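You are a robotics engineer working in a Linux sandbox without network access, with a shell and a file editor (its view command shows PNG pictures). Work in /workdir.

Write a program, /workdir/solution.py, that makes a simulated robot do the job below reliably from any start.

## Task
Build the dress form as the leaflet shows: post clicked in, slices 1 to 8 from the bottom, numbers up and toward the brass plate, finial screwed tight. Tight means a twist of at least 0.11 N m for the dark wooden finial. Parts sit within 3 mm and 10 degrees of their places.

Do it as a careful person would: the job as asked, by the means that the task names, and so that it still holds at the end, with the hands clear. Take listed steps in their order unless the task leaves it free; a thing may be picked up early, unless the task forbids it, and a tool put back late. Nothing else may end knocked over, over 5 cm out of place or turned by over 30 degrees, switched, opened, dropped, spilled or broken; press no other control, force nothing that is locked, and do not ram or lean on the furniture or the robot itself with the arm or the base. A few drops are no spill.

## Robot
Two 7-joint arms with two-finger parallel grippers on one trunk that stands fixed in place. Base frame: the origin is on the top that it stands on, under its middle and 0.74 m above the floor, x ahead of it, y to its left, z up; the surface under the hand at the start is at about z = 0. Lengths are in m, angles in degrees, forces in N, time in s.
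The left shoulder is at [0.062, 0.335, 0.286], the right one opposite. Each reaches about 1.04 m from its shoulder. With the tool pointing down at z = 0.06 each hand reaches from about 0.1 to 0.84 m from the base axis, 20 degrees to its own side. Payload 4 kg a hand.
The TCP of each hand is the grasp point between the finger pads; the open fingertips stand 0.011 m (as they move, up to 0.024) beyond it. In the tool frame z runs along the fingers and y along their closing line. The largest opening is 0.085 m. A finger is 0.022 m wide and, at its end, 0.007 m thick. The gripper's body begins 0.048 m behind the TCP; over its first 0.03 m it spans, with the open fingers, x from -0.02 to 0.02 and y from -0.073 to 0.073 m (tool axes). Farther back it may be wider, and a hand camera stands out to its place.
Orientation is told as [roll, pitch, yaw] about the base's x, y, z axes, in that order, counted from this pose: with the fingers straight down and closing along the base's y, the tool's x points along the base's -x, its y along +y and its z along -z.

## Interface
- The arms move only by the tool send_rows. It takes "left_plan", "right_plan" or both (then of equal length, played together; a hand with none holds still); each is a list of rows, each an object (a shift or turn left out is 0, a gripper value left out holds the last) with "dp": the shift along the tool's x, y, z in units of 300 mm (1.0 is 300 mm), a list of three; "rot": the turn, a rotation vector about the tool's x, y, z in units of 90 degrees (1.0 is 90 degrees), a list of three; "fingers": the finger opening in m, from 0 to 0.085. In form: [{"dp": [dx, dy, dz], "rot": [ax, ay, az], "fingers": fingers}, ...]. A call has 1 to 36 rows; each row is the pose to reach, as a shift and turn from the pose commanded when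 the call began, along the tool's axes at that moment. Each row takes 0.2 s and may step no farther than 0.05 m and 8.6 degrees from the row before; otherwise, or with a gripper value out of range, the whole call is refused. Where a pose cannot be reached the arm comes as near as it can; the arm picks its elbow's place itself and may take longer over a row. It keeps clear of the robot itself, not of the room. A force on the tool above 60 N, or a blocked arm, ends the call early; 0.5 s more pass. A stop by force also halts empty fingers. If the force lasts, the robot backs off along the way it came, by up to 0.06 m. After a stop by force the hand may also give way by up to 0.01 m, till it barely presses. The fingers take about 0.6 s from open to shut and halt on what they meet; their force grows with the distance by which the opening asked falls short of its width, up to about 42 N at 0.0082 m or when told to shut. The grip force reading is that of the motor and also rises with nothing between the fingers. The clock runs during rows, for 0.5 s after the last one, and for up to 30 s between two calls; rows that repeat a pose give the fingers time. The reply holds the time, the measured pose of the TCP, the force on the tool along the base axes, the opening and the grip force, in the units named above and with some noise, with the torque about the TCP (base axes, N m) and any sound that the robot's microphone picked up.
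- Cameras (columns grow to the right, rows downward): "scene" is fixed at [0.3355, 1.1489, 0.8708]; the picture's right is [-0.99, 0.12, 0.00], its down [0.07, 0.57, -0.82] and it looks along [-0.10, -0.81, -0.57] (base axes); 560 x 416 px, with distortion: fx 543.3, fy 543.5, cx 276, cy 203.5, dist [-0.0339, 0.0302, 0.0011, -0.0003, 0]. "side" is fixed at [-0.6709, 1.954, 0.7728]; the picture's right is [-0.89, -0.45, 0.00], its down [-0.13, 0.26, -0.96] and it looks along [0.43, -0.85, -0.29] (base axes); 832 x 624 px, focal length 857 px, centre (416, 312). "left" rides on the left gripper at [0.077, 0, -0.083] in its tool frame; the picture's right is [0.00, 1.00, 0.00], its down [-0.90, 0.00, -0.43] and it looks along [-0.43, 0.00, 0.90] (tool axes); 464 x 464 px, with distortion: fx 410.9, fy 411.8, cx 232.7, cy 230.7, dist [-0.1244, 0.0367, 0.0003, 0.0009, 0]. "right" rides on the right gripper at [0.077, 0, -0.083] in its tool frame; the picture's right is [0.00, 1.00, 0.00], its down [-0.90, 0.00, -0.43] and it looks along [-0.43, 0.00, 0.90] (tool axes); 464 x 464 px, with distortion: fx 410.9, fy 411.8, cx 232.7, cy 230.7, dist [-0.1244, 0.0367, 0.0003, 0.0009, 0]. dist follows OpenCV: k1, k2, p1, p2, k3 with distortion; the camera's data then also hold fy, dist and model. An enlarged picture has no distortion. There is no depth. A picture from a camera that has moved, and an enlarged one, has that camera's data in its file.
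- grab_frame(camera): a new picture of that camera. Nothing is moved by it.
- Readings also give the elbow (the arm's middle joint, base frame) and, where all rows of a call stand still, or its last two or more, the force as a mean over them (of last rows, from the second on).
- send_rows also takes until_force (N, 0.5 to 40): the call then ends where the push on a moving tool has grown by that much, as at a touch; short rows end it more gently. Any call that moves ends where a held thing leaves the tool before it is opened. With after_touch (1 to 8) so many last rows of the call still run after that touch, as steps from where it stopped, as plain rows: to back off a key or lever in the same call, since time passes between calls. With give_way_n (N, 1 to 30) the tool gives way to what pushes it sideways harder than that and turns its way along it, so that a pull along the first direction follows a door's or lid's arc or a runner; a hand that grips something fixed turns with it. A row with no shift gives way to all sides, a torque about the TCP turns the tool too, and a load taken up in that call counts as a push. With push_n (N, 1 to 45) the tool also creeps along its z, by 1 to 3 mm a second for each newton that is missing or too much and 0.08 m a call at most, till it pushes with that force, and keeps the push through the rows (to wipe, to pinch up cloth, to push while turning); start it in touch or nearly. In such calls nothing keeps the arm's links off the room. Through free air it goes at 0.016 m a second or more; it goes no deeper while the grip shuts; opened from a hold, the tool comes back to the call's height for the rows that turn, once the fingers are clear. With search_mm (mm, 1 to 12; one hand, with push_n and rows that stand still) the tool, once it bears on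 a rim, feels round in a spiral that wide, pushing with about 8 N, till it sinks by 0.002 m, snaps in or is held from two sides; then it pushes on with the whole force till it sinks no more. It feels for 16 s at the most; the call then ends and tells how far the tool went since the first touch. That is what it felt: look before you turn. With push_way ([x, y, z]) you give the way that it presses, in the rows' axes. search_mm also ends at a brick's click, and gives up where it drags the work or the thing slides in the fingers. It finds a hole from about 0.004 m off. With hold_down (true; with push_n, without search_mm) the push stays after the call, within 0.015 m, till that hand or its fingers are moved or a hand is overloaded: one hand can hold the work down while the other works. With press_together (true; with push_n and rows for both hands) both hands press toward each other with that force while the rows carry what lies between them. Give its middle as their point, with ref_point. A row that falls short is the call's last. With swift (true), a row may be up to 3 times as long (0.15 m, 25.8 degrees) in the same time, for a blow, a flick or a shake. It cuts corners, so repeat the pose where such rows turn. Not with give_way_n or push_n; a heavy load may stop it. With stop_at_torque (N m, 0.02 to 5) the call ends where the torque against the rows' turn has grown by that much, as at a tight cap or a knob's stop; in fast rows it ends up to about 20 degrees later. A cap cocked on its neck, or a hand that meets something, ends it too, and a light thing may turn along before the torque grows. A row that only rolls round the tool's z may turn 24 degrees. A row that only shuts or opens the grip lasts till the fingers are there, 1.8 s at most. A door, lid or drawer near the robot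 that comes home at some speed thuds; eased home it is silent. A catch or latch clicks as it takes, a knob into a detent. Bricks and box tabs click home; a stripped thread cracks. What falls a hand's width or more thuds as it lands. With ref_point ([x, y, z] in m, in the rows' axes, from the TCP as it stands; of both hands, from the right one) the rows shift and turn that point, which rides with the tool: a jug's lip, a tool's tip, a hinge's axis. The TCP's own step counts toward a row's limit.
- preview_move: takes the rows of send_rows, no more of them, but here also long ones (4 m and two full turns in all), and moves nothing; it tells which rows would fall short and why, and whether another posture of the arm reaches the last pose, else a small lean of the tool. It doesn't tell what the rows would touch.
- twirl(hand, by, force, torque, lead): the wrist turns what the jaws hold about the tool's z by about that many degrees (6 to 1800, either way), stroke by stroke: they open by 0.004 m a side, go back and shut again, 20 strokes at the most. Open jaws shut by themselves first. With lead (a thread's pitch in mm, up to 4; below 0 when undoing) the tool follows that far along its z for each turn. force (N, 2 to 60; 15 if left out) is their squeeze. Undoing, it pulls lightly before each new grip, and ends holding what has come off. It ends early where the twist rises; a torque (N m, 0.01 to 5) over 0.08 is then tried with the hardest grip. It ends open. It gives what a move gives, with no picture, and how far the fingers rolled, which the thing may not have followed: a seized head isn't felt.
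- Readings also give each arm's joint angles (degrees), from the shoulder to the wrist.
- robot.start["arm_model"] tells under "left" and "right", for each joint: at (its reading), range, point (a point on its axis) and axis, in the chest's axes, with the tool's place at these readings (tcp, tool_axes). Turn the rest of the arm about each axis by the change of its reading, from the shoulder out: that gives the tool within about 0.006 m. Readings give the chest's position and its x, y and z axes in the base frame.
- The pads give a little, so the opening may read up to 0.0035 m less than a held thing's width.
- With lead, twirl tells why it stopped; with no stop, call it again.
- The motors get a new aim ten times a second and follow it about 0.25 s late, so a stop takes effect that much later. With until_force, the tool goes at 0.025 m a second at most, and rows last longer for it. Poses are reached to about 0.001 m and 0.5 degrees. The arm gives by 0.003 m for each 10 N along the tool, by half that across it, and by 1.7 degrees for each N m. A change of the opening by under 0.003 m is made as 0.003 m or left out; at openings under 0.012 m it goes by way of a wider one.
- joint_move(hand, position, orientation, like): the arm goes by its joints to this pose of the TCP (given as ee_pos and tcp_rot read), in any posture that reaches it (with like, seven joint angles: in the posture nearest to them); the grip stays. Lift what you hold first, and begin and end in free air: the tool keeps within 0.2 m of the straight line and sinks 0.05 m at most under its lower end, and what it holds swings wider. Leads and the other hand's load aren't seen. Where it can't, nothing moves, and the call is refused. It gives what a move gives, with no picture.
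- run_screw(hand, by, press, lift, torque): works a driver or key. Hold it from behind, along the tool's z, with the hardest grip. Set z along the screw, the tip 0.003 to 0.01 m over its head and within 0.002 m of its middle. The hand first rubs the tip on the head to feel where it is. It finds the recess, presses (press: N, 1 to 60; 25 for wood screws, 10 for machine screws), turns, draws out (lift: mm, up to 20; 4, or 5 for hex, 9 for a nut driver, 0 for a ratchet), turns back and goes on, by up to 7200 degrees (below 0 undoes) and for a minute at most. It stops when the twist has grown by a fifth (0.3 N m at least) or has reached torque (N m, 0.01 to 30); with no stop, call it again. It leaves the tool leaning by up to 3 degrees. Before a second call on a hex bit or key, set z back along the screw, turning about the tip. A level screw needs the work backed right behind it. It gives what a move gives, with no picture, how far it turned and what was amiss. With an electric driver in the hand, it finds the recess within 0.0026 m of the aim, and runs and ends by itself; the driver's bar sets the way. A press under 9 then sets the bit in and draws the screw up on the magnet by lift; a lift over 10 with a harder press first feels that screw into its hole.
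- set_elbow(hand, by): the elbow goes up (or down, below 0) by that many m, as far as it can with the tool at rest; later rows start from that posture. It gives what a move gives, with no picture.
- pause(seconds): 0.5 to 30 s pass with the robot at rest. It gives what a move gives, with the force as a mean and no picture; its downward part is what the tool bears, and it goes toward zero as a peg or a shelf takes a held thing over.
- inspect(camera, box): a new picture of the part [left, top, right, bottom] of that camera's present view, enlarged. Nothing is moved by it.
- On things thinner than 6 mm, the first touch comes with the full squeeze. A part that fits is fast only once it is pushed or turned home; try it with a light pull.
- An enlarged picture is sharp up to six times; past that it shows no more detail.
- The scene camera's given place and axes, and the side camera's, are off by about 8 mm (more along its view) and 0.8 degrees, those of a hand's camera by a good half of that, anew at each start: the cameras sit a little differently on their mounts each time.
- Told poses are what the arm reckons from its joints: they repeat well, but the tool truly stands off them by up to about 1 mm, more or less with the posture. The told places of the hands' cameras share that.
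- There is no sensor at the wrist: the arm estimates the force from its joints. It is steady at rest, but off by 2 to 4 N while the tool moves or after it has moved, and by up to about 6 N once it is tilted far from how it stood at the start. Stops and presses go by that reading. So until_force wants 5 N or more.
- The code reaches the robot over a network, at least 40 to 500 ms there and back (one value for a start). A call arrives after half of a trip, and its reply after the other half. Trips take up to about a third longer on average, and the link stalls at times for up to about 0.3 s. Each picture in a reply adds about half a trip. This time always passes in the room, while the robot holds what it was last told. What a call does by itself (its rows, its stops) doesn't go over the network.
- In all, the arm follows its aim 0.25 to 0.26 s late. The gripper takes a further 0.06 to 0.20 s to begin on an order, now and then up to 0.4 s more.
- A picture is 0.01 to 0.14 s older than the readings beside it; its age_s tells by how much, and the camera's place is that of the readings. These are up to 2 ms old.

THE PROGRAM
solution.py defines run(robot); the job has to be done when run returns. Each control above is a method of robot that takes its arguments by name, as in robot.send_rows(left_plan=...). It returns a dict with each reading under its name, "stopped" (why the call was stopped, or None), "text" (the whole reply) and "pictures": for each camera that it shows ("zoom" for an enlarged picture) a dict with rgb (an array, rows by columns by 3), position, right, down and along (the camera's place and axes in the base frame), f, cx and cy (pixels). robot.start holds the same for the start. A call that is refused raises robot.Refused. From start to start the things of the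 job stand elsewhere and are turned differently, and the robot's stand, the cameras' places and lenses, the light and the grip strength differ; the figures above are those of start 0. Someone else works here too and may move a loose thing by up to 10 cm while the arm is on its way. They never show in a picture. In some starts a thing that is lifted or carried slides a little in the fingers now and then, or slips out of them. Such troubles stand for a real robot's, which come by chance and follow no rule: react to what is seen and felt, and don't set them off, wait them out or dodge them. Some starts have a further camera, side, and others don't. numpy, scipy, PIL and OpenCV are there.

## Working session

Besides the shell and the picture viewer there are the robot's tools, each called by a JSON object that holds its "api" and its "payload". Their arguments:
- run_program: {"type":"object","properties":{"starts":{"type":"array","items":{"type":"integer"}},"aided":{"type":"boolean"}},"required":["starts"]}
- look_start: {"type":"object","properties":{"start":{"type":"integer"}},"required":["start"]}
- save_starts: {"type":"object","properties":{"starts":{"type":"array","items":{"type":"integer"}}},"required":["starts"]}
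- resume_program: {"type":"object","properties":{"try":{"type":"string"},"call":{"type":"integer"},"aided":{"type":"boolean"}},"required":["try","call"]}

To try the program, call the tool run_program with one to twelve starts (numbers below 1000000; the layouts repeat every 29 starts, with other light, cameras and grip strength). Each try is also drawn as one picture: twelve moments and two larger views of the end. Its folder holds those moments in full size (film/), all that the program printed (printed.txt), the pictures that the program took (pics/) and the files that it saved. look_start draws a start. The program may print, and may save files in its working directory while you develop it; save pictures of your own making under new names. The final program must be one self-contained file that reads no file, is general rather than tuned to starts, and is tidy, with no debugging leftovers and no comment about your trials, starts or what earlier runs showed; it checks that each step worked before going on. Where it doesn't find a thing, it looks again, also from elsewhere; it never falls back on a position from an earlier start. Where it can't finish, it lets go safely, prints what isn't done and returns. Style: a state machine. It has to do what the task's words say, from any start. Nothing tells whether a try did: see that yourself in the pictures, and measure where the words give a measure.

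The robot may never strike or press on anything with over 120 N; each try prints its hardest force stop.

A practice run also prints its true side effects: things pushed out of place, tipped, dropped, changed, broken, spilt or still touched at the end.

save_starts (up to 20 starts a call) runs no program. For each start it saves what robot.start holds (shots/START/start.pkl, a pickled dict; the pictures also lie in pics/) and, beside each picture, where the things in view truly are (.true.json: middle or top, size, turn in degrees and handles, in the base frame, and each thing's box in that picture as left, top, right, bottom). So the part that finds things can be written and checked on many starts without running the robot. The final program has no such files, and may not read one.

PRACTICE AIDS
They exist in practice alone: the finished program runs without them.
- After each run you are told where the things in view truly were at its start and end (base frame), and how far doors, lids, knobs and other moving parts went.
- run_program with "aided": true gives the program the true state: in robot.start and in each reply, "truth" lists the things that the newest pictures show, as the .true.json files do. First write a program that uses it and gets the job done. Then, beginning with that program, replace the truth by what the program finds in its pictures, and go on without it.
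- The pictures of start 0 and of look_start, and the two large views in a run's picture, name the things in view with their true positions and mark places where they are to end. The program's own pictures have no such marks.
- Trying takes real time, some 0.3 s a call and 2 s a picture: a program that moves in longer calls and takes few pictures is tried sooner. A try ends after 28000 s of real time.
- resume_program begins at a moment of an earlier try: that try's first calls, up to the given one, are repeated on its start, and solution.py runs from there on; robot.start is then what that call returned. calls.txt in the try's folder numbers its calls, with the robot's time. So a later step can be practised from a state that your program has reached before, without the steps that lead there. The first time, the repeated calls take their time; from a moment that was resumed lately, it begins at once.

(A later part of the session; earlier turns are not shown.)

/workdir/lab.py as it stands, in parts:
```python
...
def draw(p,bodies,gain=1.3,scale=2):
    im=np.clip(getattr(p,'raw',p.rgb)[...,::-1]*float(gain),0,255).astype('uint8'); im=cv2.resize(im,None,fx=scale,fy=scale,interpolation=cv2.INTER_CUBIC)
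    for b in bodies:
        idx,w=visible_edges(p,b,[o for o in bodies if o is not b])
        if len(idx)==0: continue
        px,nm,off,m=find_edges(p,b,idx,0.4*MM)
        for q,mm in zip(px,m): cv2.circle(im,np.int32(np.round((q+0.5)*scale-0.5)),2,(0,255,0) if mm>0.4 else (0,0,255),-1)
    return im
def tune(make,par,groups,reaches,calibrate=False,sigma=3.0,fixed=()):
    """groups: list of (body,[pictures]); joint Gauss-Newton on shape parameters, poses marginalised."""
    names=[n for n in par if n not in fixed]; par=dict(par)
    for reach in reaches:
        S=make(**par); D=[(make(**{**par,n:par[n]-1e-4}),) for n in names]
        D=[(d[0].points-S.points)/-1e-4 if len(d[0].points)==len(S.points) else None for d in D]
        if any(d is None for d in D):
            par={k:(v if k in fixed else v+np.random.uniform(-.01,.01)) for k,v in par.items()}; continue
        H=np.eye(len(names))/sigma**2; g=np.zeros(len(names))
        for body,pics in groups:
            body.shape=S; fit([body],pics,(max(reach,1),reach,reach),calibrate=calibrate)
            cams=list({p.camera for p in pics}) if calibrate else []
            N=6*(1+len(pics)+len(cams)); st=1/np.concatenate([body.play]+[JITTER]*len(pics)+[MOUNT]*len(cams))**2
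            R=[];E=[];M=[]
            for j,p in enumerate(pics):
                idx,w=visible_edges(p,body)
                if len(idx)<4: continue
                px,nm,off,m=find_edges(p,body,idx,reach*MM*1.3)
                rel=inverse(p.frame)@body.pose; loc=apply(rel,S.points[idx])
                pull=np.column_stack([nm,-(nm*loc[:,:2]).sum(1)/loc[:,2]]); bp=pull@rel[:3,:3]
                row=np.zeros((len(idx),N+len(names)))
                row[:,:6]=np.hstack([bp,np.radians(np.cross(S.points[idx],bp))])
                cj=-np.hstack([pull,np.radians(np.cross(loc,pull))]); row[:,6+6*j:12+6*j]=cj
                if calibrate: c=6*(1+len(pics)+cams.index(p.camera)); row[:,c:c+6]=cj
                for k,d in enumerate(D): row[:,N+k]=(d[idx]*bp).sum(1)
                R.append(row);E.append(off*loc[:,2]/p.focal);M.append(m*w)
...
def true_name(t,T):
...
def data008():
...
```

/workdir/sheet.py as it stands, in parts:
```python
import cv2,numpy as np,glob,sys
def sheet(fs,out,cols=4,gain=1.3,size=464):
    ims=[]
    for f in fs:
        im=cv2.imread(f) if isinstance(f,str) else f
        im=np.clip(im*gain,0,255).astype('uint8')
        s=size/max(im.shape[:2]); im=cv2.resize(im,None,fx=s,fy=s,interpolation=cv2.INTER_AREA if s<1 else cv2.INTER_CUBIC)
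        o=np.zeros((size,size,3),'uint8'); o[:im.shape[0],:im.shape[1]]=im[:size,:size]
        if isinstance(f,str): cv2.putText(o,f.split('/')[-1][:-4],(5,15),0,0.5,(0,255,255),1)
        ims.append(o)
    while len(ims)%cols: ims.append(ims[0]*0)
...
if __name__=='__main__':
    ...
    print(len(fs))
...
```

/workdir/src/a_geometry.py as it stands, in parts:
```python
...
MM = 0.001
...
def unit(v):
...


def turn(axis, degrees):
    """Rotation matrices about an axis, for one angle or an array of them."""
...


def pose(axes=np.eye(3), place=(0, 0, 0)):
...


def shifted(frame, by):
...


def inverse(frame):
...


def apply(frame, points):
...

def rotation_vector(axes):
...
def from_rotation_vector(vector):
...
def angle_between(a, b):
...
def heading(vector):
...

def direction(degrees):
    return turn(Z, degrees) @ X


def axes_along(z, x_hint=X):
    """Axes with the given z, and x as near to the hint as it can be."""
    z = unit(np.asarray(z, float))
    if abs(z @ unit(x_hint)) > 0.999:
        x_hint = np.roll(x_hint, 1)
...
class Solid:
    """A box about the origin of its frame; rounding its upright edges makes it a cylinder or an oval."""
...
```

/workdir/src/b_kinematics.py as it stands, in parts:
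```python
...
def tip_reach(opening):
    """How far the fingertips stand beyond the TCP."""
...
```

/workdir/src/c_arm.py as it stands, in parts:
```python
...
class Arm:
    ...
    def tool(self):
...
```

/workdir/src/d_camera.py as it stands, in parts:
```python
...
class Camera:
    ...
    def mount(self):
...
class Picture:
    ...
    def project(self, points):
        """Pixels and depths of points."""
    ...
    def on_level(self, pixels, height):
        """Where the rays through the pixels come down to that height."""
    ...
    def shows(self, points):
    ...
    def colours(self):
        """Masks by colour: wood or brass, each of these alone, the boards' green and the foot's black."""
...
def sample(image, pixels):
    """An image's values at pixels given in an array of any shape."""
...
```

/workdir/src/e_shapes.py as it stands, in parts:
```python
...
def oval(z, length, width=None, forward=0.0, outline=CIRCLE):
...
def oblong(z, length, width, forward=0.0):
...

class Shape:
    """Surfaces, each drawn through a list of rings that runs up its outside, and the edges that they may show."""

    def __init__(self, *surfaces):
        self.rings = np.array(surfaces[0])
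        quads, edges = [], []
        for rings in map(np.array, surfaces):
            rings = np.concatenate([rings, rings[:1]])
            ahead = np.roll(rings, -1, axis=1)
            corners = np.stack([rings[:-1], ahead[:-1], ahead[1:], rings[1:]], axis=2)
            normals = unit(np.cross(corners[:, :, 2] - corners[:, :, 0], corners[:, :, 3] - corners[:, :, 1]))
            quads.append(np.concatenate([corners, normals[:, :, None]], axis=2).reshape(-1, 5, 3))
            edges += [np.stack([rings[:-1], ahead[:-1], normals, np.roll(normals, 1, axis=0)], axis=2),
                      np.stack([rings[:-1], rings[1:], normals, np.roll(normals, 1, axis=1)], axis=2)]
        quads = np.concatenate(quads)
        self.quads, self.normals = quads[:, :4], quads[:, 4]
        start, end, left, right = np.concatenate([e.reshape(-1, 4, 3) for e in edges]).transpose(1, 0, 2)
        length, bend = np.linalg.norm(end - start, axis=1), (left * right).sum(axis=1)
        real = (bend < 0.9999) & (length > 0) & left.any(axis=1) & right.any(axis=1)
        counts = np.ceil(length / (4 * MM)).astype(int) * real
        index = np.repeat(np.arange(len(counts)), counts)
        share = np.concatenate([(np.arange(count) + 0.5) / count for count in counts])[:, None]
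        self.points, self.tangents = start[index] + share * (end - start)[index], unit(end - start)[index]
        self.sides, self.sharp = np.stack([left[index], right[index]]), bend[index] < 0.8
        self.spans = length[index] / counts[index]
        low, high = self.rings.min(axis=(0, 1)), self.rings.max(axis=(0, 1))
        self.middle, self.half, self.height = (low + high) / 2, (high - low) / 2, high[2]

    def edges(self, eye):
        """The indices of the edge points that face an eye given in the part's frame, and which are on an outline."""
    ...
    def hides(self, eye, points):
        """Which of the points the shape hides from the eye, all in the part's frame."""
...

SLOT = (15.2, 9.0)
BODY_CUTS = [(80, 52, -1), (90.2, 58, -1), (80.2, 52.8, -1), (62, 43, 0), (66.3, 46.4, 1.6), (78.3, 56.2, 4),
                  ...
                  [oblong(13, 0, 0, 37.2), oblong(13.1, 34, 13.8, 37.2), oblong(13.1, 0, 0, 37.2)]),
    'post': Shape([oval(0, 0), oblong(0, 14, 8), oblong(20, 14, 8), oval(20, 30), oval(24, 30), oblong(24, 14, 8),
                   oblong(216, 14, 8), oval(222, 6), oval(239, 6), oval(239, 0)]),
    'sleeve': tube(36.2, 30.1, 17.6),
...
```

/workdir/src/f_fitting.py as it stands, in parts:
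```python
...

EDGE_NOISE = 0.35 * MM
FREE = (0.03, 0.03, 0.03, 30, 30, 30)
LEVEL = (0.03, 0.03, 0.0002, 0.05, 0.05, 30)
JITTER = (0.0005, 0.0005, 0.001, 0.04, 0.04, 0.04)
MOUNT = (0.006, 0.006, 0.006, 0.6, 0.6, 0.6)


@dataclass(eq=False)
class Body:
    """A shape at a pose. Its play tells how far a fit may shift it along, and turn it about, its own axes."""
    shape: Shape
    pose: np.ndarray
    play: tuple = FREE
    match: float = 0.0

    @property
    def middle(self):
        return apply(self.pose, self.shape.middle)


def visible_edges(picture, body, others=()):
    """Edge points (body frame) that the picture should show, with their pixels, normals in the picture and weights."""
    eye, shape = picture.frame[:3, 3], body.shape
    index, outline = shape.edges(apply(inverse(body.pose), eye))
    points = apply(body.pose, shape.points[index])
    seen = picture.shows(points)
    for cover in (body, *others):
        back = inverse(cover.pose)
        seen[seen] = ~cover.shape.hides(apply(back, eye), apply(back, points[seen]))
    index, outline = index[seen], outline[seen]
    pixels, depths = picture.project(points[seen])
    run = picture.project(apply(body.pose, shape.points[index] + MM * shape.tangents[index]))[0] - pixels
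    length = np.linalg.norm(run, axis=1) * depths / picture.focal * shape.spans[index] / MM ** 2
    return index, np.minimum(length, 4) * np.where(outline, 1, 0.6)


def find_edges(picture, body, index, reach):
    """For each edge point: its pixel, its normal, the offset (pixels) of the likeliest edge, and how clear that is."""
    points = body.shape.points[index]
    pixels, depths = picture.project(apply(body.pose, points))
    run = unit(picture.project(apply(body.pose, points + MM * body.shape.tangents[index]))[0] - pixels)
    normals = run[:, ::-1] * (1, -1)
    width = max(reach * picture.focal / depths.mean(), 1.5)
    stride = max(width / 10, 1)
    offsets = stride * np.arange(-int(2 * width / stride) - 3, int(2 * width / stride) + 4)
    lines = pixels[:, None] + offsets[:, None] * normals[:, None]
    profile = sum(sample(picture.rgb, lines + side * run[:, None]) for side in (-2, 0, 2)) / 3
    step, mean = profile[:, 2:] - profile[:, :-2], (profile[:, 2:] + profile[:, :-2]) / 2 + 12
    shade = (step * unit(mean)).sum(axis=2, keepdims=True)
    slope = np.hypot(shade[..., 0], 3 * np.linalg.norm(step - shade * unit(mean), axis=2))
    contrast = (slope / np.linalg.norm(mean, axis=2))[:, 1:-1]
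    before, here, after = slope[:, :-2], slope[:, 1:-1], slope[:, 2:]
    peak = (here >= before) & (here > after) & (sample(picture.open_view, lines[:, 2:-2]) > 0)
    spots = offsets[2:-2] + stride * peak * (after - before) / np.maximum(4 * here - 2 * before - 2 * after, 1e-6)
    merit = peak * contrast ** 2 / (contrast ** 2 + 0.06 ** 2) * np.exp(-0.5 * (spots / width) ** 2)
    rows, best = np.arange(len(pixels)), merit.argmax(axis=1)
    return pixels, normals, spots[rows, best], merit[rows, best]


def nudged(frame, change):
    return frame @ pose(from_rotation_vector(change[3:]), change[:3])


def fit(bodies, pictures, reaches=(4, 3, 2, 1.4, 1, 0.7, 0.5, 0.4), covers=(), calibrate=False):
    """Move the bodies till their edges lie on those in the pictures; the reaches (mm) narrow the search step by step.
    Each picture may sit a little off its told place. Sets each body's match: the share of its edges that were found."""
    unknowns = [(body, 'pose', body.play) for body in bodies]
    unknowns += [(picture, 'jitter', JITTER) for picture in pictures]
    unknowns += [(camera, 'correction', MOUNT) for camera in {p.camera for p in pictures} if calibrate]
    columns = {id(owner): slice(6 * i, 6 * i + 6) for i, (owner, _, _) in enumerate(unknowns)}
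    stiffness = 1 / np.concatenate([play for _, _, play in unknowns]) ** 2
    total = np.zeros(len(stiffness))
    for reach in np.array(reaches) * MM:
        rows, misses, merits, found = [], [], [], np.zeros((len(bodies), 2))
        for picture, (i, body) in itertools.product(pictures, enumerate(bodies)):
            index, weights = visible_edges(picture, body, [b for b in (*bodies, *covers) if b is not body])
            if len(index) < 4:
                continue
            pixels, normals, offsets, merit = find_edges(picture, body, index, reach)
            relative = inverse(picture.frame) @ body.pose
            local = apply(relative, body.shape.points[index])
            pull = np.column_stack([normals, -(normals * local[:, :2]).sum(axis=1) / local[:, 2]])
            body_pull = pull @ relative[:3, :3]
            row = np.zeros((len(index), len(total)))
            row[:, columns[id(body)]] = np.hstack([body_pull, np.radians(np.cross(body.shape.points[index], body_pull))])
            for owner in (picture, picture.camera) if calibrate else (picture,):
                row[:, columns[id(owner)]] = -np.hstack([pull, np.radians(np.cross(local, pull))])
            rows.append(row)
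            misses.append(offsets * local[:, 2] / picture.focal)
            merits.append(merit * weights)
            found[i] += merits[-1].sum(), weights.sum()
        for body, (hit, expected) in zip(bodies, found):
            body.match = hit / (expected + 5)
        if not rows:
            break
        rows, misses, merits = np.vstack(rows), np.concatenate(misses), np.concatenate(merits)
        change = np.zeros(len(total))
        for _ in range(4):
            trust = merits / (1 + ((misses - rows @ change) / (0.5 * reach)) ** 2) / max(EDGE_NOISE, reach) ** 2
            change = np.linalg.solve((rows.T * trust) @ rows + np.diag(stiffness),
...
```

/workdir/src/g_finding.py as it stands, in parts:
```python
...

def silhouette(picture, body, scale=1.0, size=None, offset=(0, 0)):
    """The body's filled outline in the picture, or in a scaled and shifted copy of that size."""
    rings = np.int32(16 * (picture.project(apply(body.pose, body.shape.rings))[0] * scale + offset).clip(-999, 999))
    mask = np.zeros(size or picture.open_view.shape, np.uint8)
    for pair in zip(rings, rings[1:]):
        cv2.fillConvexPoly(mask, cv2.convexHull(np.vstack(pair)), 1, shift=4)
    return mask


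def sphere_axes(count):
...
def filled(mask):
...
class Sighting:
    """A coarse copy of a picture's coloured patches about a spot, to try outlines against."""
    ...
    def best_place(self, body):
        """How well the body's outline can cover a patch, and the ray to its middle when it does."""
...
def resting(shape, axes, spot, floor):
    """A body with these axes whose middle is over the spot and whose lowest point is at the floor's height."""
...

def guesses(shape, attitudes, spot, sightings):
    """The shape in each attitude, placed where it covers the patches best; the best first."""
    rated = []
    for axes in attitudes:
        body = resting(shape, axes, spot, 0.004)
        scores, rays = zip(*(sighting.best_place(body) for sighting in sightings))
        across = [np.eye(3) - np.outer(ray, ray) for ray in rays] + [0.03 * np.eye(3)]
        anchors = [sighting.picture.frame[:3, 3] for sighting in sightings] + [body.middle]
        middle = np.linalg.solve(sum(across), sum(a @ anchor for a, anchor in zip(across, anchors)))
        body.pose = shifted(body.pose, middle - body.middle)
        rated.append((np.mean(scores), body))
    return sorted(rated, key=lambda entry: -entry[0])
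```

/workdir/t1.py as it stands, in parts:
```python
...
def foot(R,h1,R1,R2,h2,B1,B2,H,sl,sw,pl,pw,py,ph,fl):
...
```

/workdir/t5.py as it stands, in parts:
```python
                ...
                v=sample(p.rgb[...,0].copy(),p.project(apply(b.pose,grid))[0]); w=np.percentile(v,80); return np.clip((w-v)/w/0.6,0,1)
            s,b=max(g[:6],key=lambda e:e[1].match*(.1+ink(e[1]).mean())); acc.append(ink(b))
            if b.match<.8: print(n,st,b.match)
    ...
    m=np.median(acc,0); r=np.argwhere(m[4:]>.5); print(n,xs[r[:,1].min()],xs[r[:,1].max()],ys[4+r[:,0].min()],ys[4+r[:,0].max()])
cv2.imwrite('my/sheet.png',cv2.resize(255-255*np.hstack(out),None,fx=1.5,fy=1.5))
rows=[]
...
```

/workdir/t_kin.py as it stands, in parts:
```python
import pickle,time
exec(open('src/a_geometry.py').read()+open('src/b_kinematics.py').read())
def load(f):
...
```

```bash
cd /workdir && sed -i 's/e\[1\].match\*(.1+ink(e\[1\]).mean())/e[1].match**4*(.1+min(.5,ink(e[1])[8:40,8:32].mean())-2*ink(e[1])[8:40,[0,1,2,-3,-2,-1]].mean())/; s/g\[:6\]/g[:10]/g' t5.py && python3 - <<'EOF'
s=open('t5.py').read()
s=s[:s.index("cv2.imwrite")]+'''rows=[]
for n,o in enumerate(out,1):
    m=o[-len(ys):].astype('float32'); k=0.68 if n==8 else 1
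    u,v=np.meshgrid((k*np.arange(-3.5,3.6)+5)*4,(1.6+k*(np.arange(13)+.5))*4)
    rows.append(cv2.remap(cv2.blur(m,(3,3)),u.astype('float32'),v.astype('float32'),1))
for i in range(13): print('  '.join(''.join('#' if v>.6 else '.' for v in r[i]) for r in rows))
'''
open('t5.py','w').write(s)
EOF
python3 t5.py | tail -22
cat > t6.py <<'EOF'
from lab import *
D=data008()
def post(w,t,h1,h2,c,h3,h4,s,H): return Shape([oval(0,0),oblong(0,w,t),oblong(h1,w,t),oval(h1,c),oval(h2,c),oblong(h2,w,t),oblong(h3,w,t),oval(h4,s),oval(H,s),oval(H,0)])
par=dict(w=14,t=8,h1=20,h2=24,c=30,h3=216,h4=222,s=6,H=239)
G=[];ims=[]
for st,(start,P) in D.items():
    p=[p for p in P if p.name=='post'][0]; t=p.tag; c=np.array(t['centre'])
    ps=[p]+[q for q in P if q.name in('survey','sleeve') and q.shows(c[None])[0]]
    best=[]
    for az in range(0,360,3):
        for r in (0,90):
            A=axes_along(direction(az)*np.sin(np.radians(t['tilt']))+Z*np.cos(np.radians(t['tilt'])),Z)@turn(Z,r)
            b=Body(SHAPES['post'],pose(A,c-A@(0,0,.1195)),(1e-6,)*6); fit([b],[p],(2,)); best.append(b)
    best=sorted(best,key=lambda b:-b.match)[:10]
    for b in best: b.play=FREE; fit([b],ps)
    b=max(best,key=lambda b:b.match); print(st,np.round([x.match for x in best],2),(b.middle-c)*1000,angle_between(b.pose[:3,2],Z),t['tilt'],angle_between(b.pose[:3,0],Z))
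    G.append((b,ps))
tune(post,par,G,(2,2,1.5,1,1,.7,.5),fixed=())
sheet([draw(ps[0],[b],1.1,3) for b,ps in G],'my/sheet.png',3,1,640)
EOF
python3 t6.py
```

```text
3 8 0.7805628313869873
3 9 0.7787598842595509
3 16 0.7819869116315841
3 -3.25 3.25 -6.25 -18.75
4 -3.5 3.25 -6.25 -19.0
5 -3.25 3.25 -6.25 -18.75
6 -3.25 3.25 -6.5 -18.75
7 -3.0 3.0 -6.25 -18.75
8 -2.25 5.0 -6.0 -22.25
....##..  ..####..  ..####..  ...####.  .######.  ...##...  .######.  ..####..
..####..  .######.  .######.  ..#####.  .######.  .######.  .######.  .######.
..####..  .######.  .######.  ..#####.  .###....  .###.##.  ....###.  .##.###.
...###..  .##..##.  .##..##.  ..#####.  .##.....  .##..##.  ....###.  .##.###.
...###..  .##..##.  ....###.  ..#####.  .######.  .##.....  ....##..  .######.
...###..  ....###.  ...####.  .##.###.  .######.  .#####..  ...###..  .#####..
...###..  ....##..  ...####.  .##.###.  .##..##.  .######.  ...###..  .######.
...###..  ...###..  ....###.  .##.###.  .....##.  .##..##.  ...##...  .##.###.
...###..  ..###...  .##..##.  .##.###.  .##..##.  .##..##.  ..###...  .##..##.
...###..  ..##....  .##..##.  #######.  .##..##.  .##..##.  ..###...  .##.###.
...###..  .####...  .######.  .######.  .######.  .######.  ..##....  .######.
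...###..  .######.  .######.  ....###.  .######.  .######.  ..##....  .#####..
...###..  .######.  ..###...  ....###.  ..####..  ..####..  ..##....  ........
1 [0.84 0.73 0.84 0.52 0.5  0.62 0.73 0.47 0.44 0.41] [ 1.1553 -1.8249 -5.3795] 93.25085830675324 93 3.3250274510379594
3 [0.8  0.71 0.8  0.62 0.42 0.56 0.42 0.46 0.41 0.39] [ 0.4388 -1.2946 -2.071 ] 93.70911052310029 94 3.891221675656958
8 [0.72 0.78 0.66 0.66 0.63 0.63 0.62 0.41 0.53 0.76] [  2.5523  -3.4864 -14.1237] 93.19488210034456 93 89.8657495821853
9 [0.79 0.7  0.79 0.48 0.49 0.55 0.51 0.45 0.69 0.44] [ 0.9356 -0.333  -0.5854] 92.77926357845774 93 2.918385052712693
16 [0.8  0.8  0.72 0.48 0.76 0.51 0.46 0.48 0.43 0.43] [ 1.7806 -1.9721 -2.9118] 95.88594576806304 95 14.02677137410619
17 [0.84 0.84 0.72 0.72 0.65 0.65 0.36 0.84 0.54 0.39] [ 1.4422  2.2034 -8.2569] 93.09337366489157 93 103.03263215913938
w=13.12(0.03) t=7.47(0.02) h1=19.80(0.06) h2=23.52(0.06) c=29.40(0.09) h3=215.30(0.29) h4=222.08(0.29) s=5.68(0.04) H=238.86(0.27) match [0.85 0.8  0.83 0.85 0.81 0.91]
```

```bash
cd /workdir && python3 - <<'EOF'
s=open('src/e_shapes.py').read()
s=s.replace("""Shape([oval(0, 0), oblong(0, 14, 8), oblong(20, 14, 8), oval(20, 30), oval(24, 30), oblong(24, 14, 8),
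                   oblong(216, 14, 8), oval(222, 6), oval(239, 6), oval(239, 0)])""","""Shape([oval(0, 0), oblong(0, *BAR), oblong(20, *BAR), oval(20, 29.8), oval(23.8, 29.8), oblong(23.8, *BAR),
                   oblong(215.6, *BAR), oval(222, 5.8), oval(239, 5.8), oval(239, 0)])""").replace("SLOT = (15.2, 9.0)","SLOT, BAR = (15.2, 9.0), (13.6, 7.7)")
open('src/e_shapes.py','w').write(s)
EOF
cat > t7.py <<'EOF'
from lab import *
D=data008(); ims=[]
def pads(w,t=6.5,L=30):
    return Shape(*[[oblong(-L,0,0,s*(w+t)/2),oblong(-L,22,t,s*(w+t)/2),oblong(0,22,t,s*(w+t)/2),oblong(0,0,0,s*(w+t)/2)] for s in(-1,1)])
for st,(start,P) in D.items():
    for h in('left','right'):
        p=[p for p in P if p.name=='survey' and p.camera.arm.name==h][0]
        p.open_view[3:-3,3:-3]=1; w=2.
        b=Body(pads(w),p.tool@pose(place=(0,0,tip_reach(w*MM))),(.01,.01,.01,.001,.001,.001))
        fit([b],[p],(2,1.5,1,.7,.5,.4,.4))
        e=inverse(p.frame)[:3,:3]@(b.pose[:3,3]-apply(p.tool,(0,0,tip_reach(w*MM))))
        print(st,h,round(b.match,2),(apply(inverse(p.tool),b.pose[:3,3])*1000).round(1),(e*1000).round(1))
        ims.append(draw(p,[b],1.8,3)[750:1300,450:1000])
sheet(ims[:4],'my/sheet.png',4,1,450)
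EOF
python3 t7.py
```

```text
1 left 0.69 [ 2.2  0.1 17.2] [ 0.2  0.9 -6.8]
1 right 0.7 [ 2.7 -0.  16.8] [-0.   0.6 -7.3]
3 left 0.7 [ 3.9 -0.1 15.2] [-0.2  0.2 -9.4]
3 right 0.7 [ 0.6 -0.2 20. ] [-0.2  1.1 -3.6]
8 left 0.59 [ 5.6 -0.3 11.9] [ -0.2   0.1 -13.1]
8 right 0.71 [ 0.7  0.2 20.3] [ 0.2  0.9 -3.4]
9 left 0.68 [ 4.2 -0.8 14.6] [ -0.7   0.1 -10. ]
9 right 0.64 [-2.3 -0.2 25. ] [-0.2  1.5  2.1]
16 left 0.75 [ 3.  -0.2 16. ] [-0.1  0.6 -8.2]
16 right 0.69 [ 3.4 -1.1 15.3] [-1.2  0.6 -9. ]
17 left 0.65 [ 4.4 -0.  15. ] [ 0.  -0.2 -9.8]
17 right 0.74 [ 3.5 -0.2 15.4] [-0.2  0.5 -9.1]
```

View /workdir/my/sheet.png

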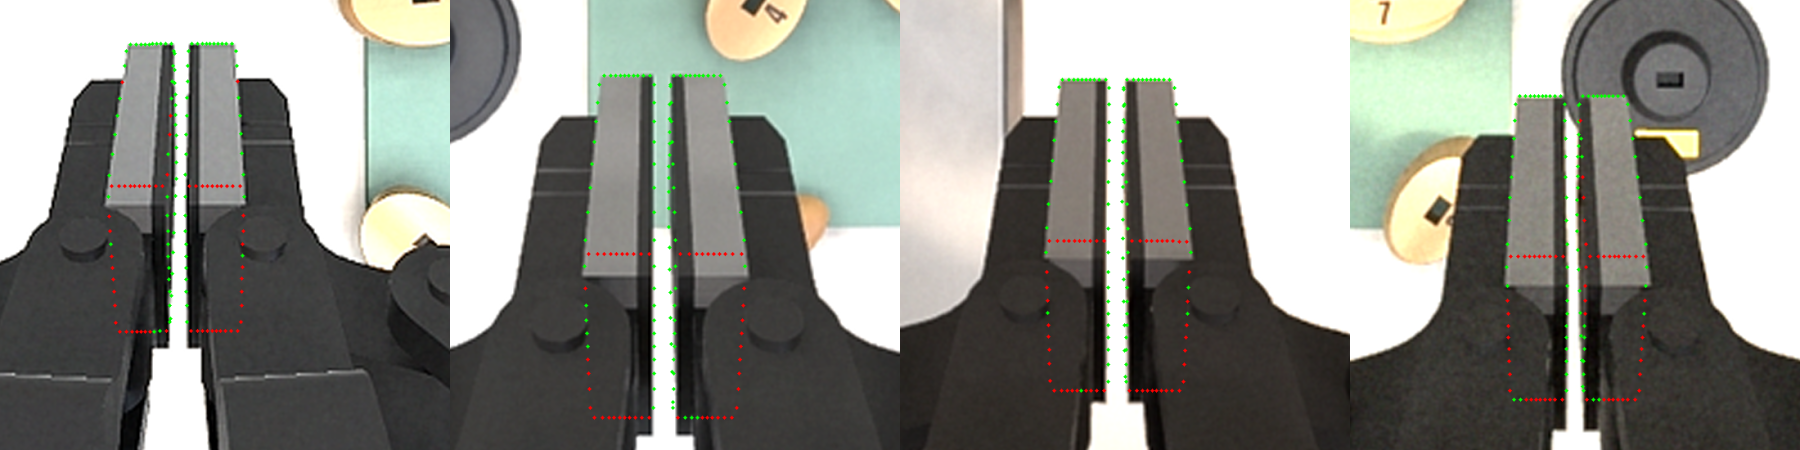

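```bash
cd /workdir && python3 - <<'EOF'
s=open('src/f_fitting.py').read()
a=s.index("EDGE_NOISE"); 
s=s[:a]+'''EDGE_NOISE = 0.35 * MM
NARROWING = (4, 3, 2, 1.4, 1, 0.7, 0.5, 0.4)

# How far a fit may shift a thing along the three axes, and turn it about them.
FREE = (0.03, 0.03, 0.03, 30, 30, 30)
LEVEL = (0.03, 0.03, 1e-5, 0.01, 0.01, 30)
FIXED = (1e-6,) * 6
JITTER = (0.0005, 0.0005, 0.001, 0.04, 0.04, 0.04)
MOUNT = (0.006, 0.006, 0.008, 0.6, 0.6, 0.6)


@dataclass(eq=False)
class Body:
    """A shape at a pose, with the share of its edges that the last fit found in the pictures."""
    shape: Shape
    pose: np.ndarray
    match: float = 0.0

    @property
    def middle(self):
        return apply(self.pose, self.shape.middle)

    @property
    def tilt(self):
        return angle_between(self.pose[:3, 2], Z)

    @property
    def solids(self):
        return [Solid(self.pose @ block.frame, block.half, block.rounding) for block in self.shape.blocks]


def visible_edges(picture, body, covers=()):
    """The indices of the body's edge points that the picture should show, and how much each counts."""
    eye, shape = picture.frame[:3, 3], body.shape
    index, outline = shape.edges(apply(inverse(body.pose), eye))
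    points = apply(body.pose, shape.points[index])
    seen = picture.shows(points)
    for cover in (body, *covers):
        back = inverse(cover.pose)
        seen[seen] = ~cover.shape.hides(apply(back, eye), apply(back, points[seen]))
    index, outline = index[seen], outline[seen]
    across = np.linalg.norm(np.cross(unit(points[seen] - eye), shape.tangents[index] @ body.pose[:3, :3].T), axis=1)
    return index, across * shape.spans[index] / MM * np.where(outline, 1, 0.6)


'''+s[s.index("def find_edges"):s.index("def nudged")]+'''def nudged(frame, change):
    return frame @ pose(from_rotation_vector(change[3:]), change[:3])


def levers(points, pulls):
    """How edge points move along their pulls, per metre of shift and per degree of turn about the origin."""
    return np.hstack([pulls, np.radians(np.cross(points, pulls))])


def fit(body, pictures, play=FREE, reaches=NARROWING, covers=(), calibrate=None):
    """Move the body till its edges lie on those in the pictures; the reaches (mm) narrow the search step by step.
    Each of several pictures may sit a little off its told place; a camera to calibrate may move on its mount."""
    jitter = JITTER if len(pictures) > 1 else FIXED
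    stiffness = 1 / np.concatenate([play, MOUNT if calibrate else FIXED, *[jitter] * len(pictures)]) ** 2
    frames = [np.eye(4), calibrate.correction if calibrate else np.eye(4), *(p.jitter for p in pictures)]
    total = np.array([np.append(frame[:3, 3], rotation_vector(frame[:3, :3])) for frame in frames])
    for reach in np.array(reaches) * MM:
        rows, misses, merits, found, expected = [], [], [], 0.0, 8.0
        for number, picture in enumerate(pictures, 2):
            index, weights = visible_edges(picture, body, covers)
            if len(index) < 4:
                continue
            normals, offsets, merit = find_edges(picture, body, index, reach)
            points = apply(body.pose, body.shape.points[index])
            local = apply(inverse(picture.frame), points)
            pulls = np.column_stack([normals, -(normals * local[:, :2]).sum(axis=1) / local[:, 2]])
            row = np.zeros((len(index), *total.shape))
            row[:, 0] = levers(points - body.middle, pulls @ picture.frame[:3, :3].T)
            row[:, number] = -levers(local, pulls)
            row[:, 1] = row[:, number] * (picture.camera is calibrate)
            rows.append(row.reshape(len(index), -1))
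            misses.append(offsets * local[:, 2] / picture.focal)
            merits.append(merit * weights * min(1, 120 / weights.sum()))
            found, expected = found + merit @ weights, expected + weights.sum()
        body.match = found / expected
        if not rows:
            break
        rows, misses, merits = np.vstack(rows), np.concatenate(misses), np.concatenate(merits)
        change = np.zeros(total.size)
        for _ in range(4):
            trust = merits / (1 + ((misses - rows @ change) / (0.5 * reach)) ** 2) / max(EDGE_NOISE, reach) ** 2
            change = np.linalg.solve((rows.T * trust) @ rows + np.diag(stiffness),
                                     rows.T @ (trust * misses) - stiffness * total.ravel())
        change = change.reshape(total.shape)
        total += change
        body.pose = nudged(pose(place=body.middle), change[0]) @ shifted(body.pose, -body.middle)
        if calibrate:
            calibrate.correction = nudged(calibrate.correction, change[1])
        for picture, step in zip(pictures, change[2:]):
            picture.jitter = nudged(picture.jitter, step)
    for picture in pictures:
        picture.jitter = np.eye(4)
    return body
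'''
s=s.replace("its pixel, its normal, the offset","its normal in the picture, the offset").replace("return pixels, normals, spots[rows, best]","return normals, spots[rows, best]")
open('src/f_fitting.py','w').write(s)

s=open('src/e_shapes.py').read()
s=s.replace('''(high - low) / 2, high[2]
''','''(high - low) / 2, high[2]
        self.blocks = [block_about(pair) for pair in zip(self.rings, self.rings[1:]) if pair[1][0, 2] > pair[0][0, 2]]
''').replace('''class Shape:''','''def block_about(rings):
    points = np.vstack(rings)
    low, high = points.min(axis=0), points.max(axis=0)
    middle, half = (low + high) / 2, (high - low) / 2
    cornered = (np.abs(points - middle) > 0.95 * half).all(axis=1).any()
    return Solid(pose(place=middle), half, 0.0 if cornered else half[:2].min())


class Shape:''')
s+='''COLOURS = {name: {'sleeve': 'dark', 'finial': 'dark', 'disc': 'brass'}.get(name, 'pale')
           for name in SHAPES if name not in ('foot', 'post')}
ROUND = ('sleeve', 'neck', 'disc', 'finial')
REVERSIBLE = ('sleeve', 'neck', 'disc')
PLATE = np.array([0, -37.2, 13.1]) * MM
TENON_IN_HOLDER = 3 * MM

# The leaflet's order, with the height of each part's underside over that of the foot.
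SEATS = {'post': 8 * MM, 'sleeve': 32 * MM, **{f'slice {n + 1}': (68 + 18 * n) * MM for n in range(8)},
         'neck': 212 * MM, 'disc': 230 * MM, 'finial': 238 * MM}
POST_TOP = SEATS['post'] + SHAPES['post'].height

DIGITS = np.array([[[cell == '#' for cell in digit] for digit in line.split()] for line in """
    ....##..  ..####..  ..####..  ...####.  .######.  ..####..  .######.  ..####..
    ..####..  .######.  .######.  ..#####.  .######.  .######.  .######.  .######.
    ..####..  .######.  .######.  ..#####.  .###....  .###.##.  ....###.  .##..##.
    ...###..  .##..##.  .##..##.  ..#####.  .##.....  .##..##.  ....###.  .##..##.
    ...###..  .##..##.  ....###.  ..#####.  .######.  .##.....  ....##..  .######.
    ...###..  ....###.  ...####.  .##.###.  .######.  .#####..  ...###..  ..####..
    ...###..  ....##..  ...####.  .##.###.  .##..##.  .######.  ...###..  .######.
    ...###..  ...###..  ....###.  .##.###.  .....##.  .##..##.  ...##...  .##..##.
    ...###..  ..###...  .##..##.  .##.###.  .##..##.  .##..##.  ..###...  .##..##.
    ...###..  ..##....  .##..##.  #######.  .##..##.  .##..##.  ..###...  .##..##.
    ...###..  .####...  .######.  .######.  .######.  .######.  ..##....  .######.
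    ...###..  .######.  .######.  ....###.  .######.  .######.  ..##....  .######.
    ...###..  .######.  ..####..  ....###.  ..####..  ..####..  ..##....  ..####..
""".strip().splitlines()], float).transpose(1, 0, 2)
'''
open('src/e_shapes.py','w').write(s)

s=open('src/a_geometry.py').read()
s=s.replace("ways","ways").replace('''def direction(degrees):
    return turn(Z, degrees) @ X''','''def direction(degrees):
    return turn(Z, degrees) @ X


def meeting_point(eyes, rays, near):
    """The point nearest to all the rays; where they leave it open, the one near the given point."""
    across = [np.eye(3) - np.outer(ray, ray) for ray in rays] + [0.02 * np.eye(3)]
    return np.linalg.solve(sum(across), sum(a @ eye for a, eye in zip(across, [*eyes, near])))''')
open('src/a_geometry.py','w').write(s)

s=open('src/g_finding.py').read()
s=s[:s.index("def guesses")]+'''def guesses(shape, attitudes, spot, sightings):
    """The shape in each attitude, placed where it covers the patches best, with that score; the best first."""
    rated = []
    for axes in attitudes:
        body = resting(shape, axes, spot, 0.004)
        scores, rays = zip(*(sighting.best_place(body) for sighting in sightings))
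        middle = meeting_point([sighting.picture.frame[:3, 3] for sighting in sightings], rays, body.middle)
        body.pose = shifted(body.pose, middle - body.middle)
        rated.append((np.mean(scores), body))
    return sorted(rated, key=lambda entry: -entry[0])


def number_shown(name, body, pictures):
    """How well the slice's own number is seen where it belongs: a correlation."""
    number = int(name[-1])
    size = 0.68 if number == 8 else 1.0
    across, down = np.meshgrid(np.arange(8) - 3.5, np.arange(13) + 0.5)
    cells = apply(body.pose, np.stack([size * across, -6.1 - size * down, np.full_like(down, 18)], axis=2) * MM)
    wanted, best = DIGITS[number - 1] - DIGITS[number - 1].mean(), 0.0
    for picture in pictures:
        ink = -np.log(sample(picture.rgb, picture.project(cells)[0])[..., 0] + 10)
        if picture.shows(cells).all():
            best = max(best, (wanted * ink).mean() / (wanted.std() * np.hypot(ink.std(), 0.08)))
    return best


def likeness(name, body, pictures):
    """How sure it is that the fitted body is this part, by its edges, its colour and its number."""
    masks = [(silhouette(picture, body) & picture.open_view > 0, picture.colours) for picture in pictures]
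    own = sum((inside & colours[COLOURS[name]]).sum() for inside, colours in masks)
    share = own / (sum(inside.sum() for inside, _ in masks) + 1)
    marked = 1.0
    if name.startswith('slice'):
        marked = 0.6 if body.tilt > 90 else min(1.0, 0.2 + number_shown(name, body, pictures))
    return body.match * min(1.0, 0.5 + share) * marked


def attitudes_of(name):
    if name in ROUND:
        return sphere_axes(120)[:60 if name in REVERSIBLE else None]
    upright = turn(Z, np.arange(0, 360, 15))
    return upright[:12] if name == 'holder' else np.concatenate([upright, upright @ turn(Y, 180)])


def recognise(spot, pictures, names):
    """Which of the named parts the pictures show at the spot: (likeness, name, body)."""
    sightings = [Sighting(picture, spot, 'warm') for picture in pictures]
    tries = [(cover, name, body) for name in names
             for cover, body in guesses(SHAPES[name], attitudes_of(name), spot, sightings)[:8]]
    least = max(cover for cover, _, _ in tries) - 0.25
    rated = [(likeness(name, fit(body, pictures), pictures), name, body) for cover, name, body in tries if cover > least]
    return max(rated, key=lambda entry: entry[0])


def patch_middles(picture, mask, least_radius):
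    """The middles of a mask's patches on the table, with their radii; patches that touch are told apart."""
    depth = cv2.distanceTransform(mask.astype(np.uint8), cv2.DIST_L2, 5)
    middles = []
    while depth.max() > 1.2:
        _, radius, _, pixel = cv2.minMaxLoc(depth)
        crest = ndimage.label(depth > 0.8 * radius)[0]
        crest = crest == crest[pixel[::-1]]
        inner = np.array(ndimage.center_of_mass(crest)[::-1])
        spot = picture.on_level(inner if mask[int(inner[1]), int(inner[0])] else pixel, 0.02)
        size = radius * picture.project(spot)[1] / picture.focal
        if size < least_radius:
            break
        middles.append((spot, size))
        depth[cv2.distanceTransform(np.uint8(~crest), cv2.DIST_L2, 5) < 1.3 * radius + 2] = 0
    return middles


def find_foot(picture):
    """The foot, where the picture shows a black disc of its size with a brass plate on it."""
    pixels = np.stack(np.meshgrid(*map(np.arange, picture.open_view.shape[::-1])), axis=2)
    table = picture.on_level(pixels, PLATE[2])
    for spot, radius in patch_middles(picture, filled(picture.colours['black']) > 0, 0.035):
        body = guesses(SHAPES['foot'], [np.eye(3)], spot, [Sighting(picture, spot, 'black')])[0][1]
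        away = np.linalg.norm(table[..., :2] - body.middle[:2], axis=2)
        plate = picture.colours['warm'] & (away > 0.032) & (away < 0.048)
        if radius < 0.075 and plate.sum() > 20:
            axes = turn(Z, heading(np.median(table[plate], axis=0) - body.middle) - heading(PLATE))
            body = fit(resting(body.shape, axes, body.middle, 0), [picture], (0.03, 0.03, 0.01, 1, 1, 30))
            if body.match > 0.45:
                return body
    return None


def find_lying_posts(picture, hidden):
    """Likely poses of the post: two long edges close together, colourless between them, with a collar near one end."""
    cell, size = 1.25 * MM, 600
    grey = picture.rgb.mean(axis=2)
    plain = np.float32(~(hidden | picture.colours['warm'] | picture.colours['green']) & (picture.open_view > 0))
    middle = picture.on_level(picture.centre, 0.016)
    grid = cell * (np.array([(0, 0, 0), (size, 0, 0), (size, size, 0), (0, size, 0)]) - (size / 2, size / 2, 0))
    found = []
    for angle in np.arange(0, 180, 1.5):
        frame = pose(turn(Z, angle), middle)
        warp = cv2.getPerspectiveTransform(np.float32(picture.project(apply(frame, grid))[0]),
                                           np.float32(grid[:, :2] / cell + size / 2))
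        light, free = (cv2.warpPerspective(image, warp, (size, size)) for image in (np.log(grey + 12), plain))
        along, across = (np.minimum(np.abs(cv2.Sobel(light, -1, dx, 1 - dx)) / 0.6, 1) for dx in (0, 1))
        lines, flanks = cv2.blur(along, (150, 1)), cv2.blur(across, (5, 5))
        bar = np.max([np.minimum(np.roll(lines, half, 0), np.roll(lines, -half, 0)) for half in (3, 4, 5, 6)], axis=0)
        collar = np.minimum(np.roll(flanks, 9, 0), np.roll(flanks, -9, 0))
        for way in (1, -1):
            scores = bar * cv2.blur(free, (170, 3)) ** 2 * (0.25 + np.roll(collar, 78 * way, 1))
            _, score, _, pixel = cv2.minMaxLoc(scores)
            found.append((score, apply(frame, np.append(cell * (np.array(pixel) - size / 2), 0)), way * frame[:3, 0]))
    best = []
    for score, spot, way in sorted(found, key=lambda entry: -entry[0]):
        if len(best) < 3 and score > 0.1 and all(np.linalg.norm(spot - s) > 0.01 or way @ w < 0.9 for s, w in best):
            best.append((spot, way))
    return best


def fit_lying_post(spot, way, pictures, covers):
    shape, bodies = SHAPES['post'], []
    for roll, shift in itertools.product((0, 45, 90, 135), (-0.004, 0.004)):
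        axes = axes_along(way - 0.04 * Z, Z) @ turn(Z, roll)
        body = Body(shape, pose(axes, spot + shift * way - axes @ shape.middle))
        bodies.append(fit(body, pictures, reaches=(5, *NARROWING), covers=covers))
    return max(bodies, key=lambda body: body.match)


def find_leaflet(pictures):
    """The leaflet as a solid, from the print that two pictures of its face have in common."""
    detector = cv2.SIFT_create(contrastThreshold=0.02)
    (keys_a, marks_a), (keys_b, marks_b) = (
        detector.detectAndCompute(np.uint8(p.rgb.mean(axis=2)), p.open_view) for p in pictures)
    if min(len(keys_a), len(keys_b)) < 30:
        return None
    eyes, points = [picture.frame[:3, 3] for picture in pictures], []
    for pair in cv2.BFMatcher(crossCheck=True).match(marks_a, marks_b):
        a, b = pictures[0].rays(keys_a[pair.queryIdx].pt), pictures[1].rays(keys_b[pair.trainIdx].pt)
        (far, _, gap), *_ = np.linalg.lstsq(np.column_stack([a, -b, unit(np.cross(a, b))]), eyes[1] - eyes[0])
        if abs(gap) < 2.5 * MM and far > 0.2:
            points.append(eyes[0] + far * a)
    points = np.array([point for point in points if point[2] > 0.015]).reshape(-1, 3)
    if len(points) < 30:
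        return None
    planes = points[np.random.default_rng(0).integers(len(points), size=(300, 3))]
    normals = unit(np.cross(planes[:, 1] - planes[:, 0], planes[:, 2] - planes[:, 0]))
    near = np.abs(points @ normals.T - (planes[:, 0] * normals).sum(axis=1)) < 3 * MM
    face = points[near[:, (near.sum(axis=0) * normals.any(axis=1)).argmax()]]
    if len(face) < 25:
        return None
    middle = face.mean(axis=0)
    normal = np.linalg.svd(face - middle, full_matrices=False)[2][2]
    axes = axes_along(normal * np.sign(normal[2]), Z)
    sideways = (face - middle) @ axes[:, 1]
    foot_line = middle - axes[:, 0] * middle[2] / axes[2, 0] + axes[:, 1] * (sideways.min() + sideways.max()) / 2
    width = LEAFLET_WIDTH / 2 + max(0.004, (LEAFLET_WIDTH - np.ptp(sideways)) / 2 - 0.01)
    return Solid(pose(axes, foot_line + axes @ (0.16, 0, -0.1)), (0.17, width, 0.1))


def find_boards(picture):
    """The green boards that the picture shows whole."""
    labels, count = ndimage.label(cv2.morphologyEx(np.uint8(picture.colours['green']), cv2.MORPH_CLOSE, np.ones((13, 13))))
    boards = []
    for label in np.flatnonzero(np.bincount(labels.ravel())[1:] > 3000) + 1:
        points = picture.on_level(np.argwhere(labels == label)[:, ::-1], BOARD_HEIGHT)
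        middle, sides, angle = cv2.minAreaRect(np.float32(points[:, :2]))
        if np.abs(np.array(sides) - BOARD_SIDE).max() < 0.015:
            boards.append(Solid(pose(turn(Z, angle), (*middle, 0)), (*np.array(sides) / 2, BOARD_HEIGHT)))
    return boards
'''
s=s.replace('''def silhouette(''','''LEAFLET_WIDTH = 0.42
BOARD_SIDE, BOARD_HEIGHT = 0.26, 0.008


def silhouette(''',1)
open('src/g_finding.py','w').write(s)
s=open('lab.py').read().replace("px,nm,off,m=find_edges(p,b,idx,0.4*MM)","nm,off,m=find_edges(p,b,idx,0.4*MM); px=p.project(apply(b.pose,b.shape.points[idx]))[0]").replace("px,nm,off,m=find_edges(p,body","nm,off,m=find_edges(p,body").replace("fit([body],pics,(max(reach,1),reach,reach),calibrate=calibrate)","fit(body,pics,play,(max(reach,1),reach,reach))").replace("[body.play]","[play]").replace("sigma=3.0,","sigma=3.0,play=FREE,")
open('lab.py','w').write(s)
EOF
cat > t8.py <<'EOF'
from lab import *
import time
D=data008()
for st,(start,P) in D.items():
    T={true_name(t,start['truth']):t for t in start['truth']}
    S=[p for p in P if p.name=='survey']; print('start',st)
    for p in S:
        f=find_foot(p)
        print('  foot',None if f is None else ((f.middle-T['foot']['centre']).round(4),round(heading(f.pose[:3,0])),round(f.match,2)),'boards',[b.frame[:2,3].round(3) for b in find_boards(p)])
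    L=find_leaflet(S[1:3]); print('  leaflet',None if L is None else (apply(L.frame,(-.16,0,.1)),L.frame[:3,2],L.half),T['leaflet']['centre'],T['leaflet']['yaw'])
    for p in S[:2]:
        t0=time.time(); c=find_lying_posts(p,np.zeros((464,464),bool)); t1=time.time()
        for spot,way in c:
            b=fit_lying_post(spot,way,[p]+[q for q in P if q.name=='post'],[]); print('  post',(spot-T['post']['centre']).round(3),round(heading(way)),round(b.match,2),(b.middle-T['post']['centre']).round(4),'%.1f %.1f'%(t1-t0,time.time()-t1))
EOF
python3 t8.py
```

```text
start 1
  foot None boards []
  foot (array([-0.0004, -0.0005,  0.0008]), -100, np.float64(0.83)) boards [array([0.358, 0.195])]
  foot (array([ 0.0001,  0.0008, -0.0006]), -100, np.float64(0.82)) boards [array([ 0.359, -0.255])]
  foot None boards [array([ 0.359, -0.261])]
  leaflet (array([ 0.5203, -0.0432,  0.    ]), array([-0.863 ,  0.0024,  0.5053]), (0.17, np.float64(0.2955418608239674), 0.1)) [0.623, -0.03, 0.133] -90.0
  post [ 0.123  0.492 -0.002] -180 0.94 [0.0982 0.447  0.09  ] 1.8 0.4
  post [-0.28   0.491 -0.002] 2 0.59 [-0.2628  0.4762  0.0294] 1.8 0.8
  post [ 0.164 -0.052 -0.002] 150 0.49 [ 0.1613 -0.0452  0.0062] 1.8 1.3
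  post [ 0.001 -0.001 -0.002] 60 0.91 [ 0.0009 -0.0015 -0.0029] 1.7 0.6
  post [-0.047 -0.09  -0.002] 63 0.66 [-0.0459 -0.0844 -0.003 ] 1.7 1.1
  post [ 0.163 -0.345 -0.002] 150 0.58 [ 0.1675 -0.3439  0.0063] 1.7 1.3
start 3
  foot None boards []
  foot None boards [array([ 0.36 , -0.005])]
  foot (array([-0.    , -0.0007, -0.0001]), -72, np.float64(0.78)) boards [array([ 0.359, -0.006])]
  foot (array([-0.0021,  0.0005, -0.0033]), -90, np.float64(0.78)) boards [array([ 0.357, -0.456])]
  leaflet (array([-0.2004,  0.0352,  0.    ]), array([-0.0482,  0.0048,  0.9988]), (0.17, np.float64(0.3166388460121238), 0.1)) [0.626, -0.263, 0.133] -91.0
  post [-0.089  0.13  -0.001] 3 0.49 [-0.0896  0.13   -0.0009] 2.0 0.5
  post [ 0.118  0.47  -0.001] 177 0.81 [0.1214 0.4669 0.0056] 2.0 0.8
  post [ 0.171  0.705 -0.001] -152 0.74 [0.152  0.6914 0.0164] 2.0 1.0
  post [-0.001 -0.005 -0.001] 54 0.76 [ 0.0021 -0.0019  0.0023] 1.9 0.7
  post [-0.067  0.123 -0.001] 0 0.57 [-0.0723  0.1238 -0.0045] 1.9 1.1
  post [ 0.2   -0.119 -0.001] 158 0.56 [ 0.1953 -0.1077  0.0307] 1.9 1.4
start 8
  foot None boards [array([0.365, 0.305])]
  foot (array([ 0.3073, -0.1441, -0.0014]), -163, np.float64(0.46)) boards [array([0.365, 0.305])]
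  foot (array([-0.0008,  0.0019, -0.0026]), 178, np.float64(0.75)) boards [array([ 0.358, -0.155])]
  foot None boards []
  leaflet (array([ 0.5325, -0.001 ,  0.    ]), array([-0.8785,  0.0042,  0.4777]), (0.17, np.float64(0.3232252563970838), 0.1)) [0.629, 0.09, 0.133] -90.0
  post [-0.395 -0.241  0.006] -147 0.37 [-0.3966 -0.243   0.0105] 1.9 0.4
  post [-0.388 -0.251  0.006] -141 0.34 [-0.3834 -0.2442  0.0072] 1.9 0.8
  post [ 0.165 -0.212  0.006] 88 0.37 [ 0.1618 -0.2078  0.0099] 1.9 1.1
  post [ 0.155 -0.194  0.006] 92 0.44 [ 0.1558 -0.199   0.0029] 2.0 0.6
  post [ 0.157 -0.587  0.006] 119 0.55 [ 0.1506 -0.5874  0.0152] 2.0 0.8
  post [ 0.093 -0.605  0.006] 124 0.5 [ 0.0963 -0.6116  0.0001] 2.0 1.1
start 9
  foot None boards []
  foot None boards [array([ 0.359, -0.   ])]
  foot None boards [array([0.364, 0.   ])]
  foot (array([ 0.0019,  0.0004, -0.0011]), -88, np.float64(0.81)) boards [array([ 0.371, -0.465])]
  leaflet None [0.62, -0.225, 0.133] -87.0
  post [-0.029  0.103  0.001] 105 0.53 [-0.0256  0.0926 -0.0259] 2.1 0.7
  post [0.124 0.344 0.001] 177 0.82 [0.1271 0.3413 0.0162] 2.1 1.0
  post [-0.11   0.017  0.001] -171 0.31 [-0.1037  0.0147  0.0011] 2.1 1.8
  post [ 0.002 -0.002  0.001] 105 0.78 [ 0.0021 -0.0005 -0.0022] 2.1 0.9
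  post [ 0.027 -0.089  0.001] -74 0.61 [ 0.0269 -0.0896  0.0002] 2.1 1.6
  post [ 0.109 -0.173  0.001] -30 0.31 [ 0.1043 -0.1718 -0.0038] 2.1 2.2
start 16
  foot None boards []
  foot (array([-0.0006, -0.0019, -0.0013]), 145, np.float64(0.78)) boards [array([0.358, 0.095])]
  foot (array([ 0.2297, -0.1499, -0.0025]), -145, np.float64(0.47)) boards []
  foot None boards [array([ 0.361, -0.353])]
  leaflet None [0.623, -0.13, 0.133] -90.0
  post [-0.199  0.481  0.001] 0 0.79 [-0.1743  0.464   0.0532] 1.9 0.3
  post [0.1   0.481 0.001] -180 0.87 [0.0718 0.4645 0.0505] 1.9 0.6
  post [-0.336  0.555  0.001] 119 0.34 [-0.3415  0.5624 -0.0057] 1.9 1.0
  post [ 0.    -0.003  0.001] 78 0.85 [ 0.0013 -0.0021 -0.0018] 1.9 0.7
  post [-0.005 -0.028  0.001] 80 0.74 [-0.0039 -0.0234  0.0006] 1.9 1.3
  post [ 0.161 -0.126  0.001] 94 0.42 [ 0.1566 -0.1303  0.0024] 1.9 1.9
start 17
  foot None boards []
  foot (array([-0.0009, -0.0003, -0.0014]), -86, np.float64(0.79)) boards [array([0.357, 0.196])]
  foot (array([ 0.0003,  0.0003, -0.0005]), -86, np.float64(0.8)) boards [array([ 0.357, -0.257])]
  foot None boards [array([ 0.357, -0.26 ])]
  leaflet None [0.623, -0.03, 0.133] -90.0
  post [0.077 0.621 0.006] -180 0.94 [0.0557 0.5886 0.0746] 2.4 0.3
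  post [-0.325  0.625  0.006] 0 0.8 [-0.2978  0.5929  0.0692] 2.4 0.7
  post [-0.27   0.624  0.006] 9 0.43 [-0.2796  0.628  -0.0075] 2.4 1.0
  post [0.004 0.038 0.006] -98 0.68 [0.0041 0.0342 0.0011] 1.9 0.6
  post [0.016 0.049 0.006] -105 0.38 [0.0143 0.0427 0.0039] 1.9 1.4
  post [-0.013 -0.068  0.006] 81 0.54 [-0.0082 -0.068  -0.0091] 1.9 2.0
```

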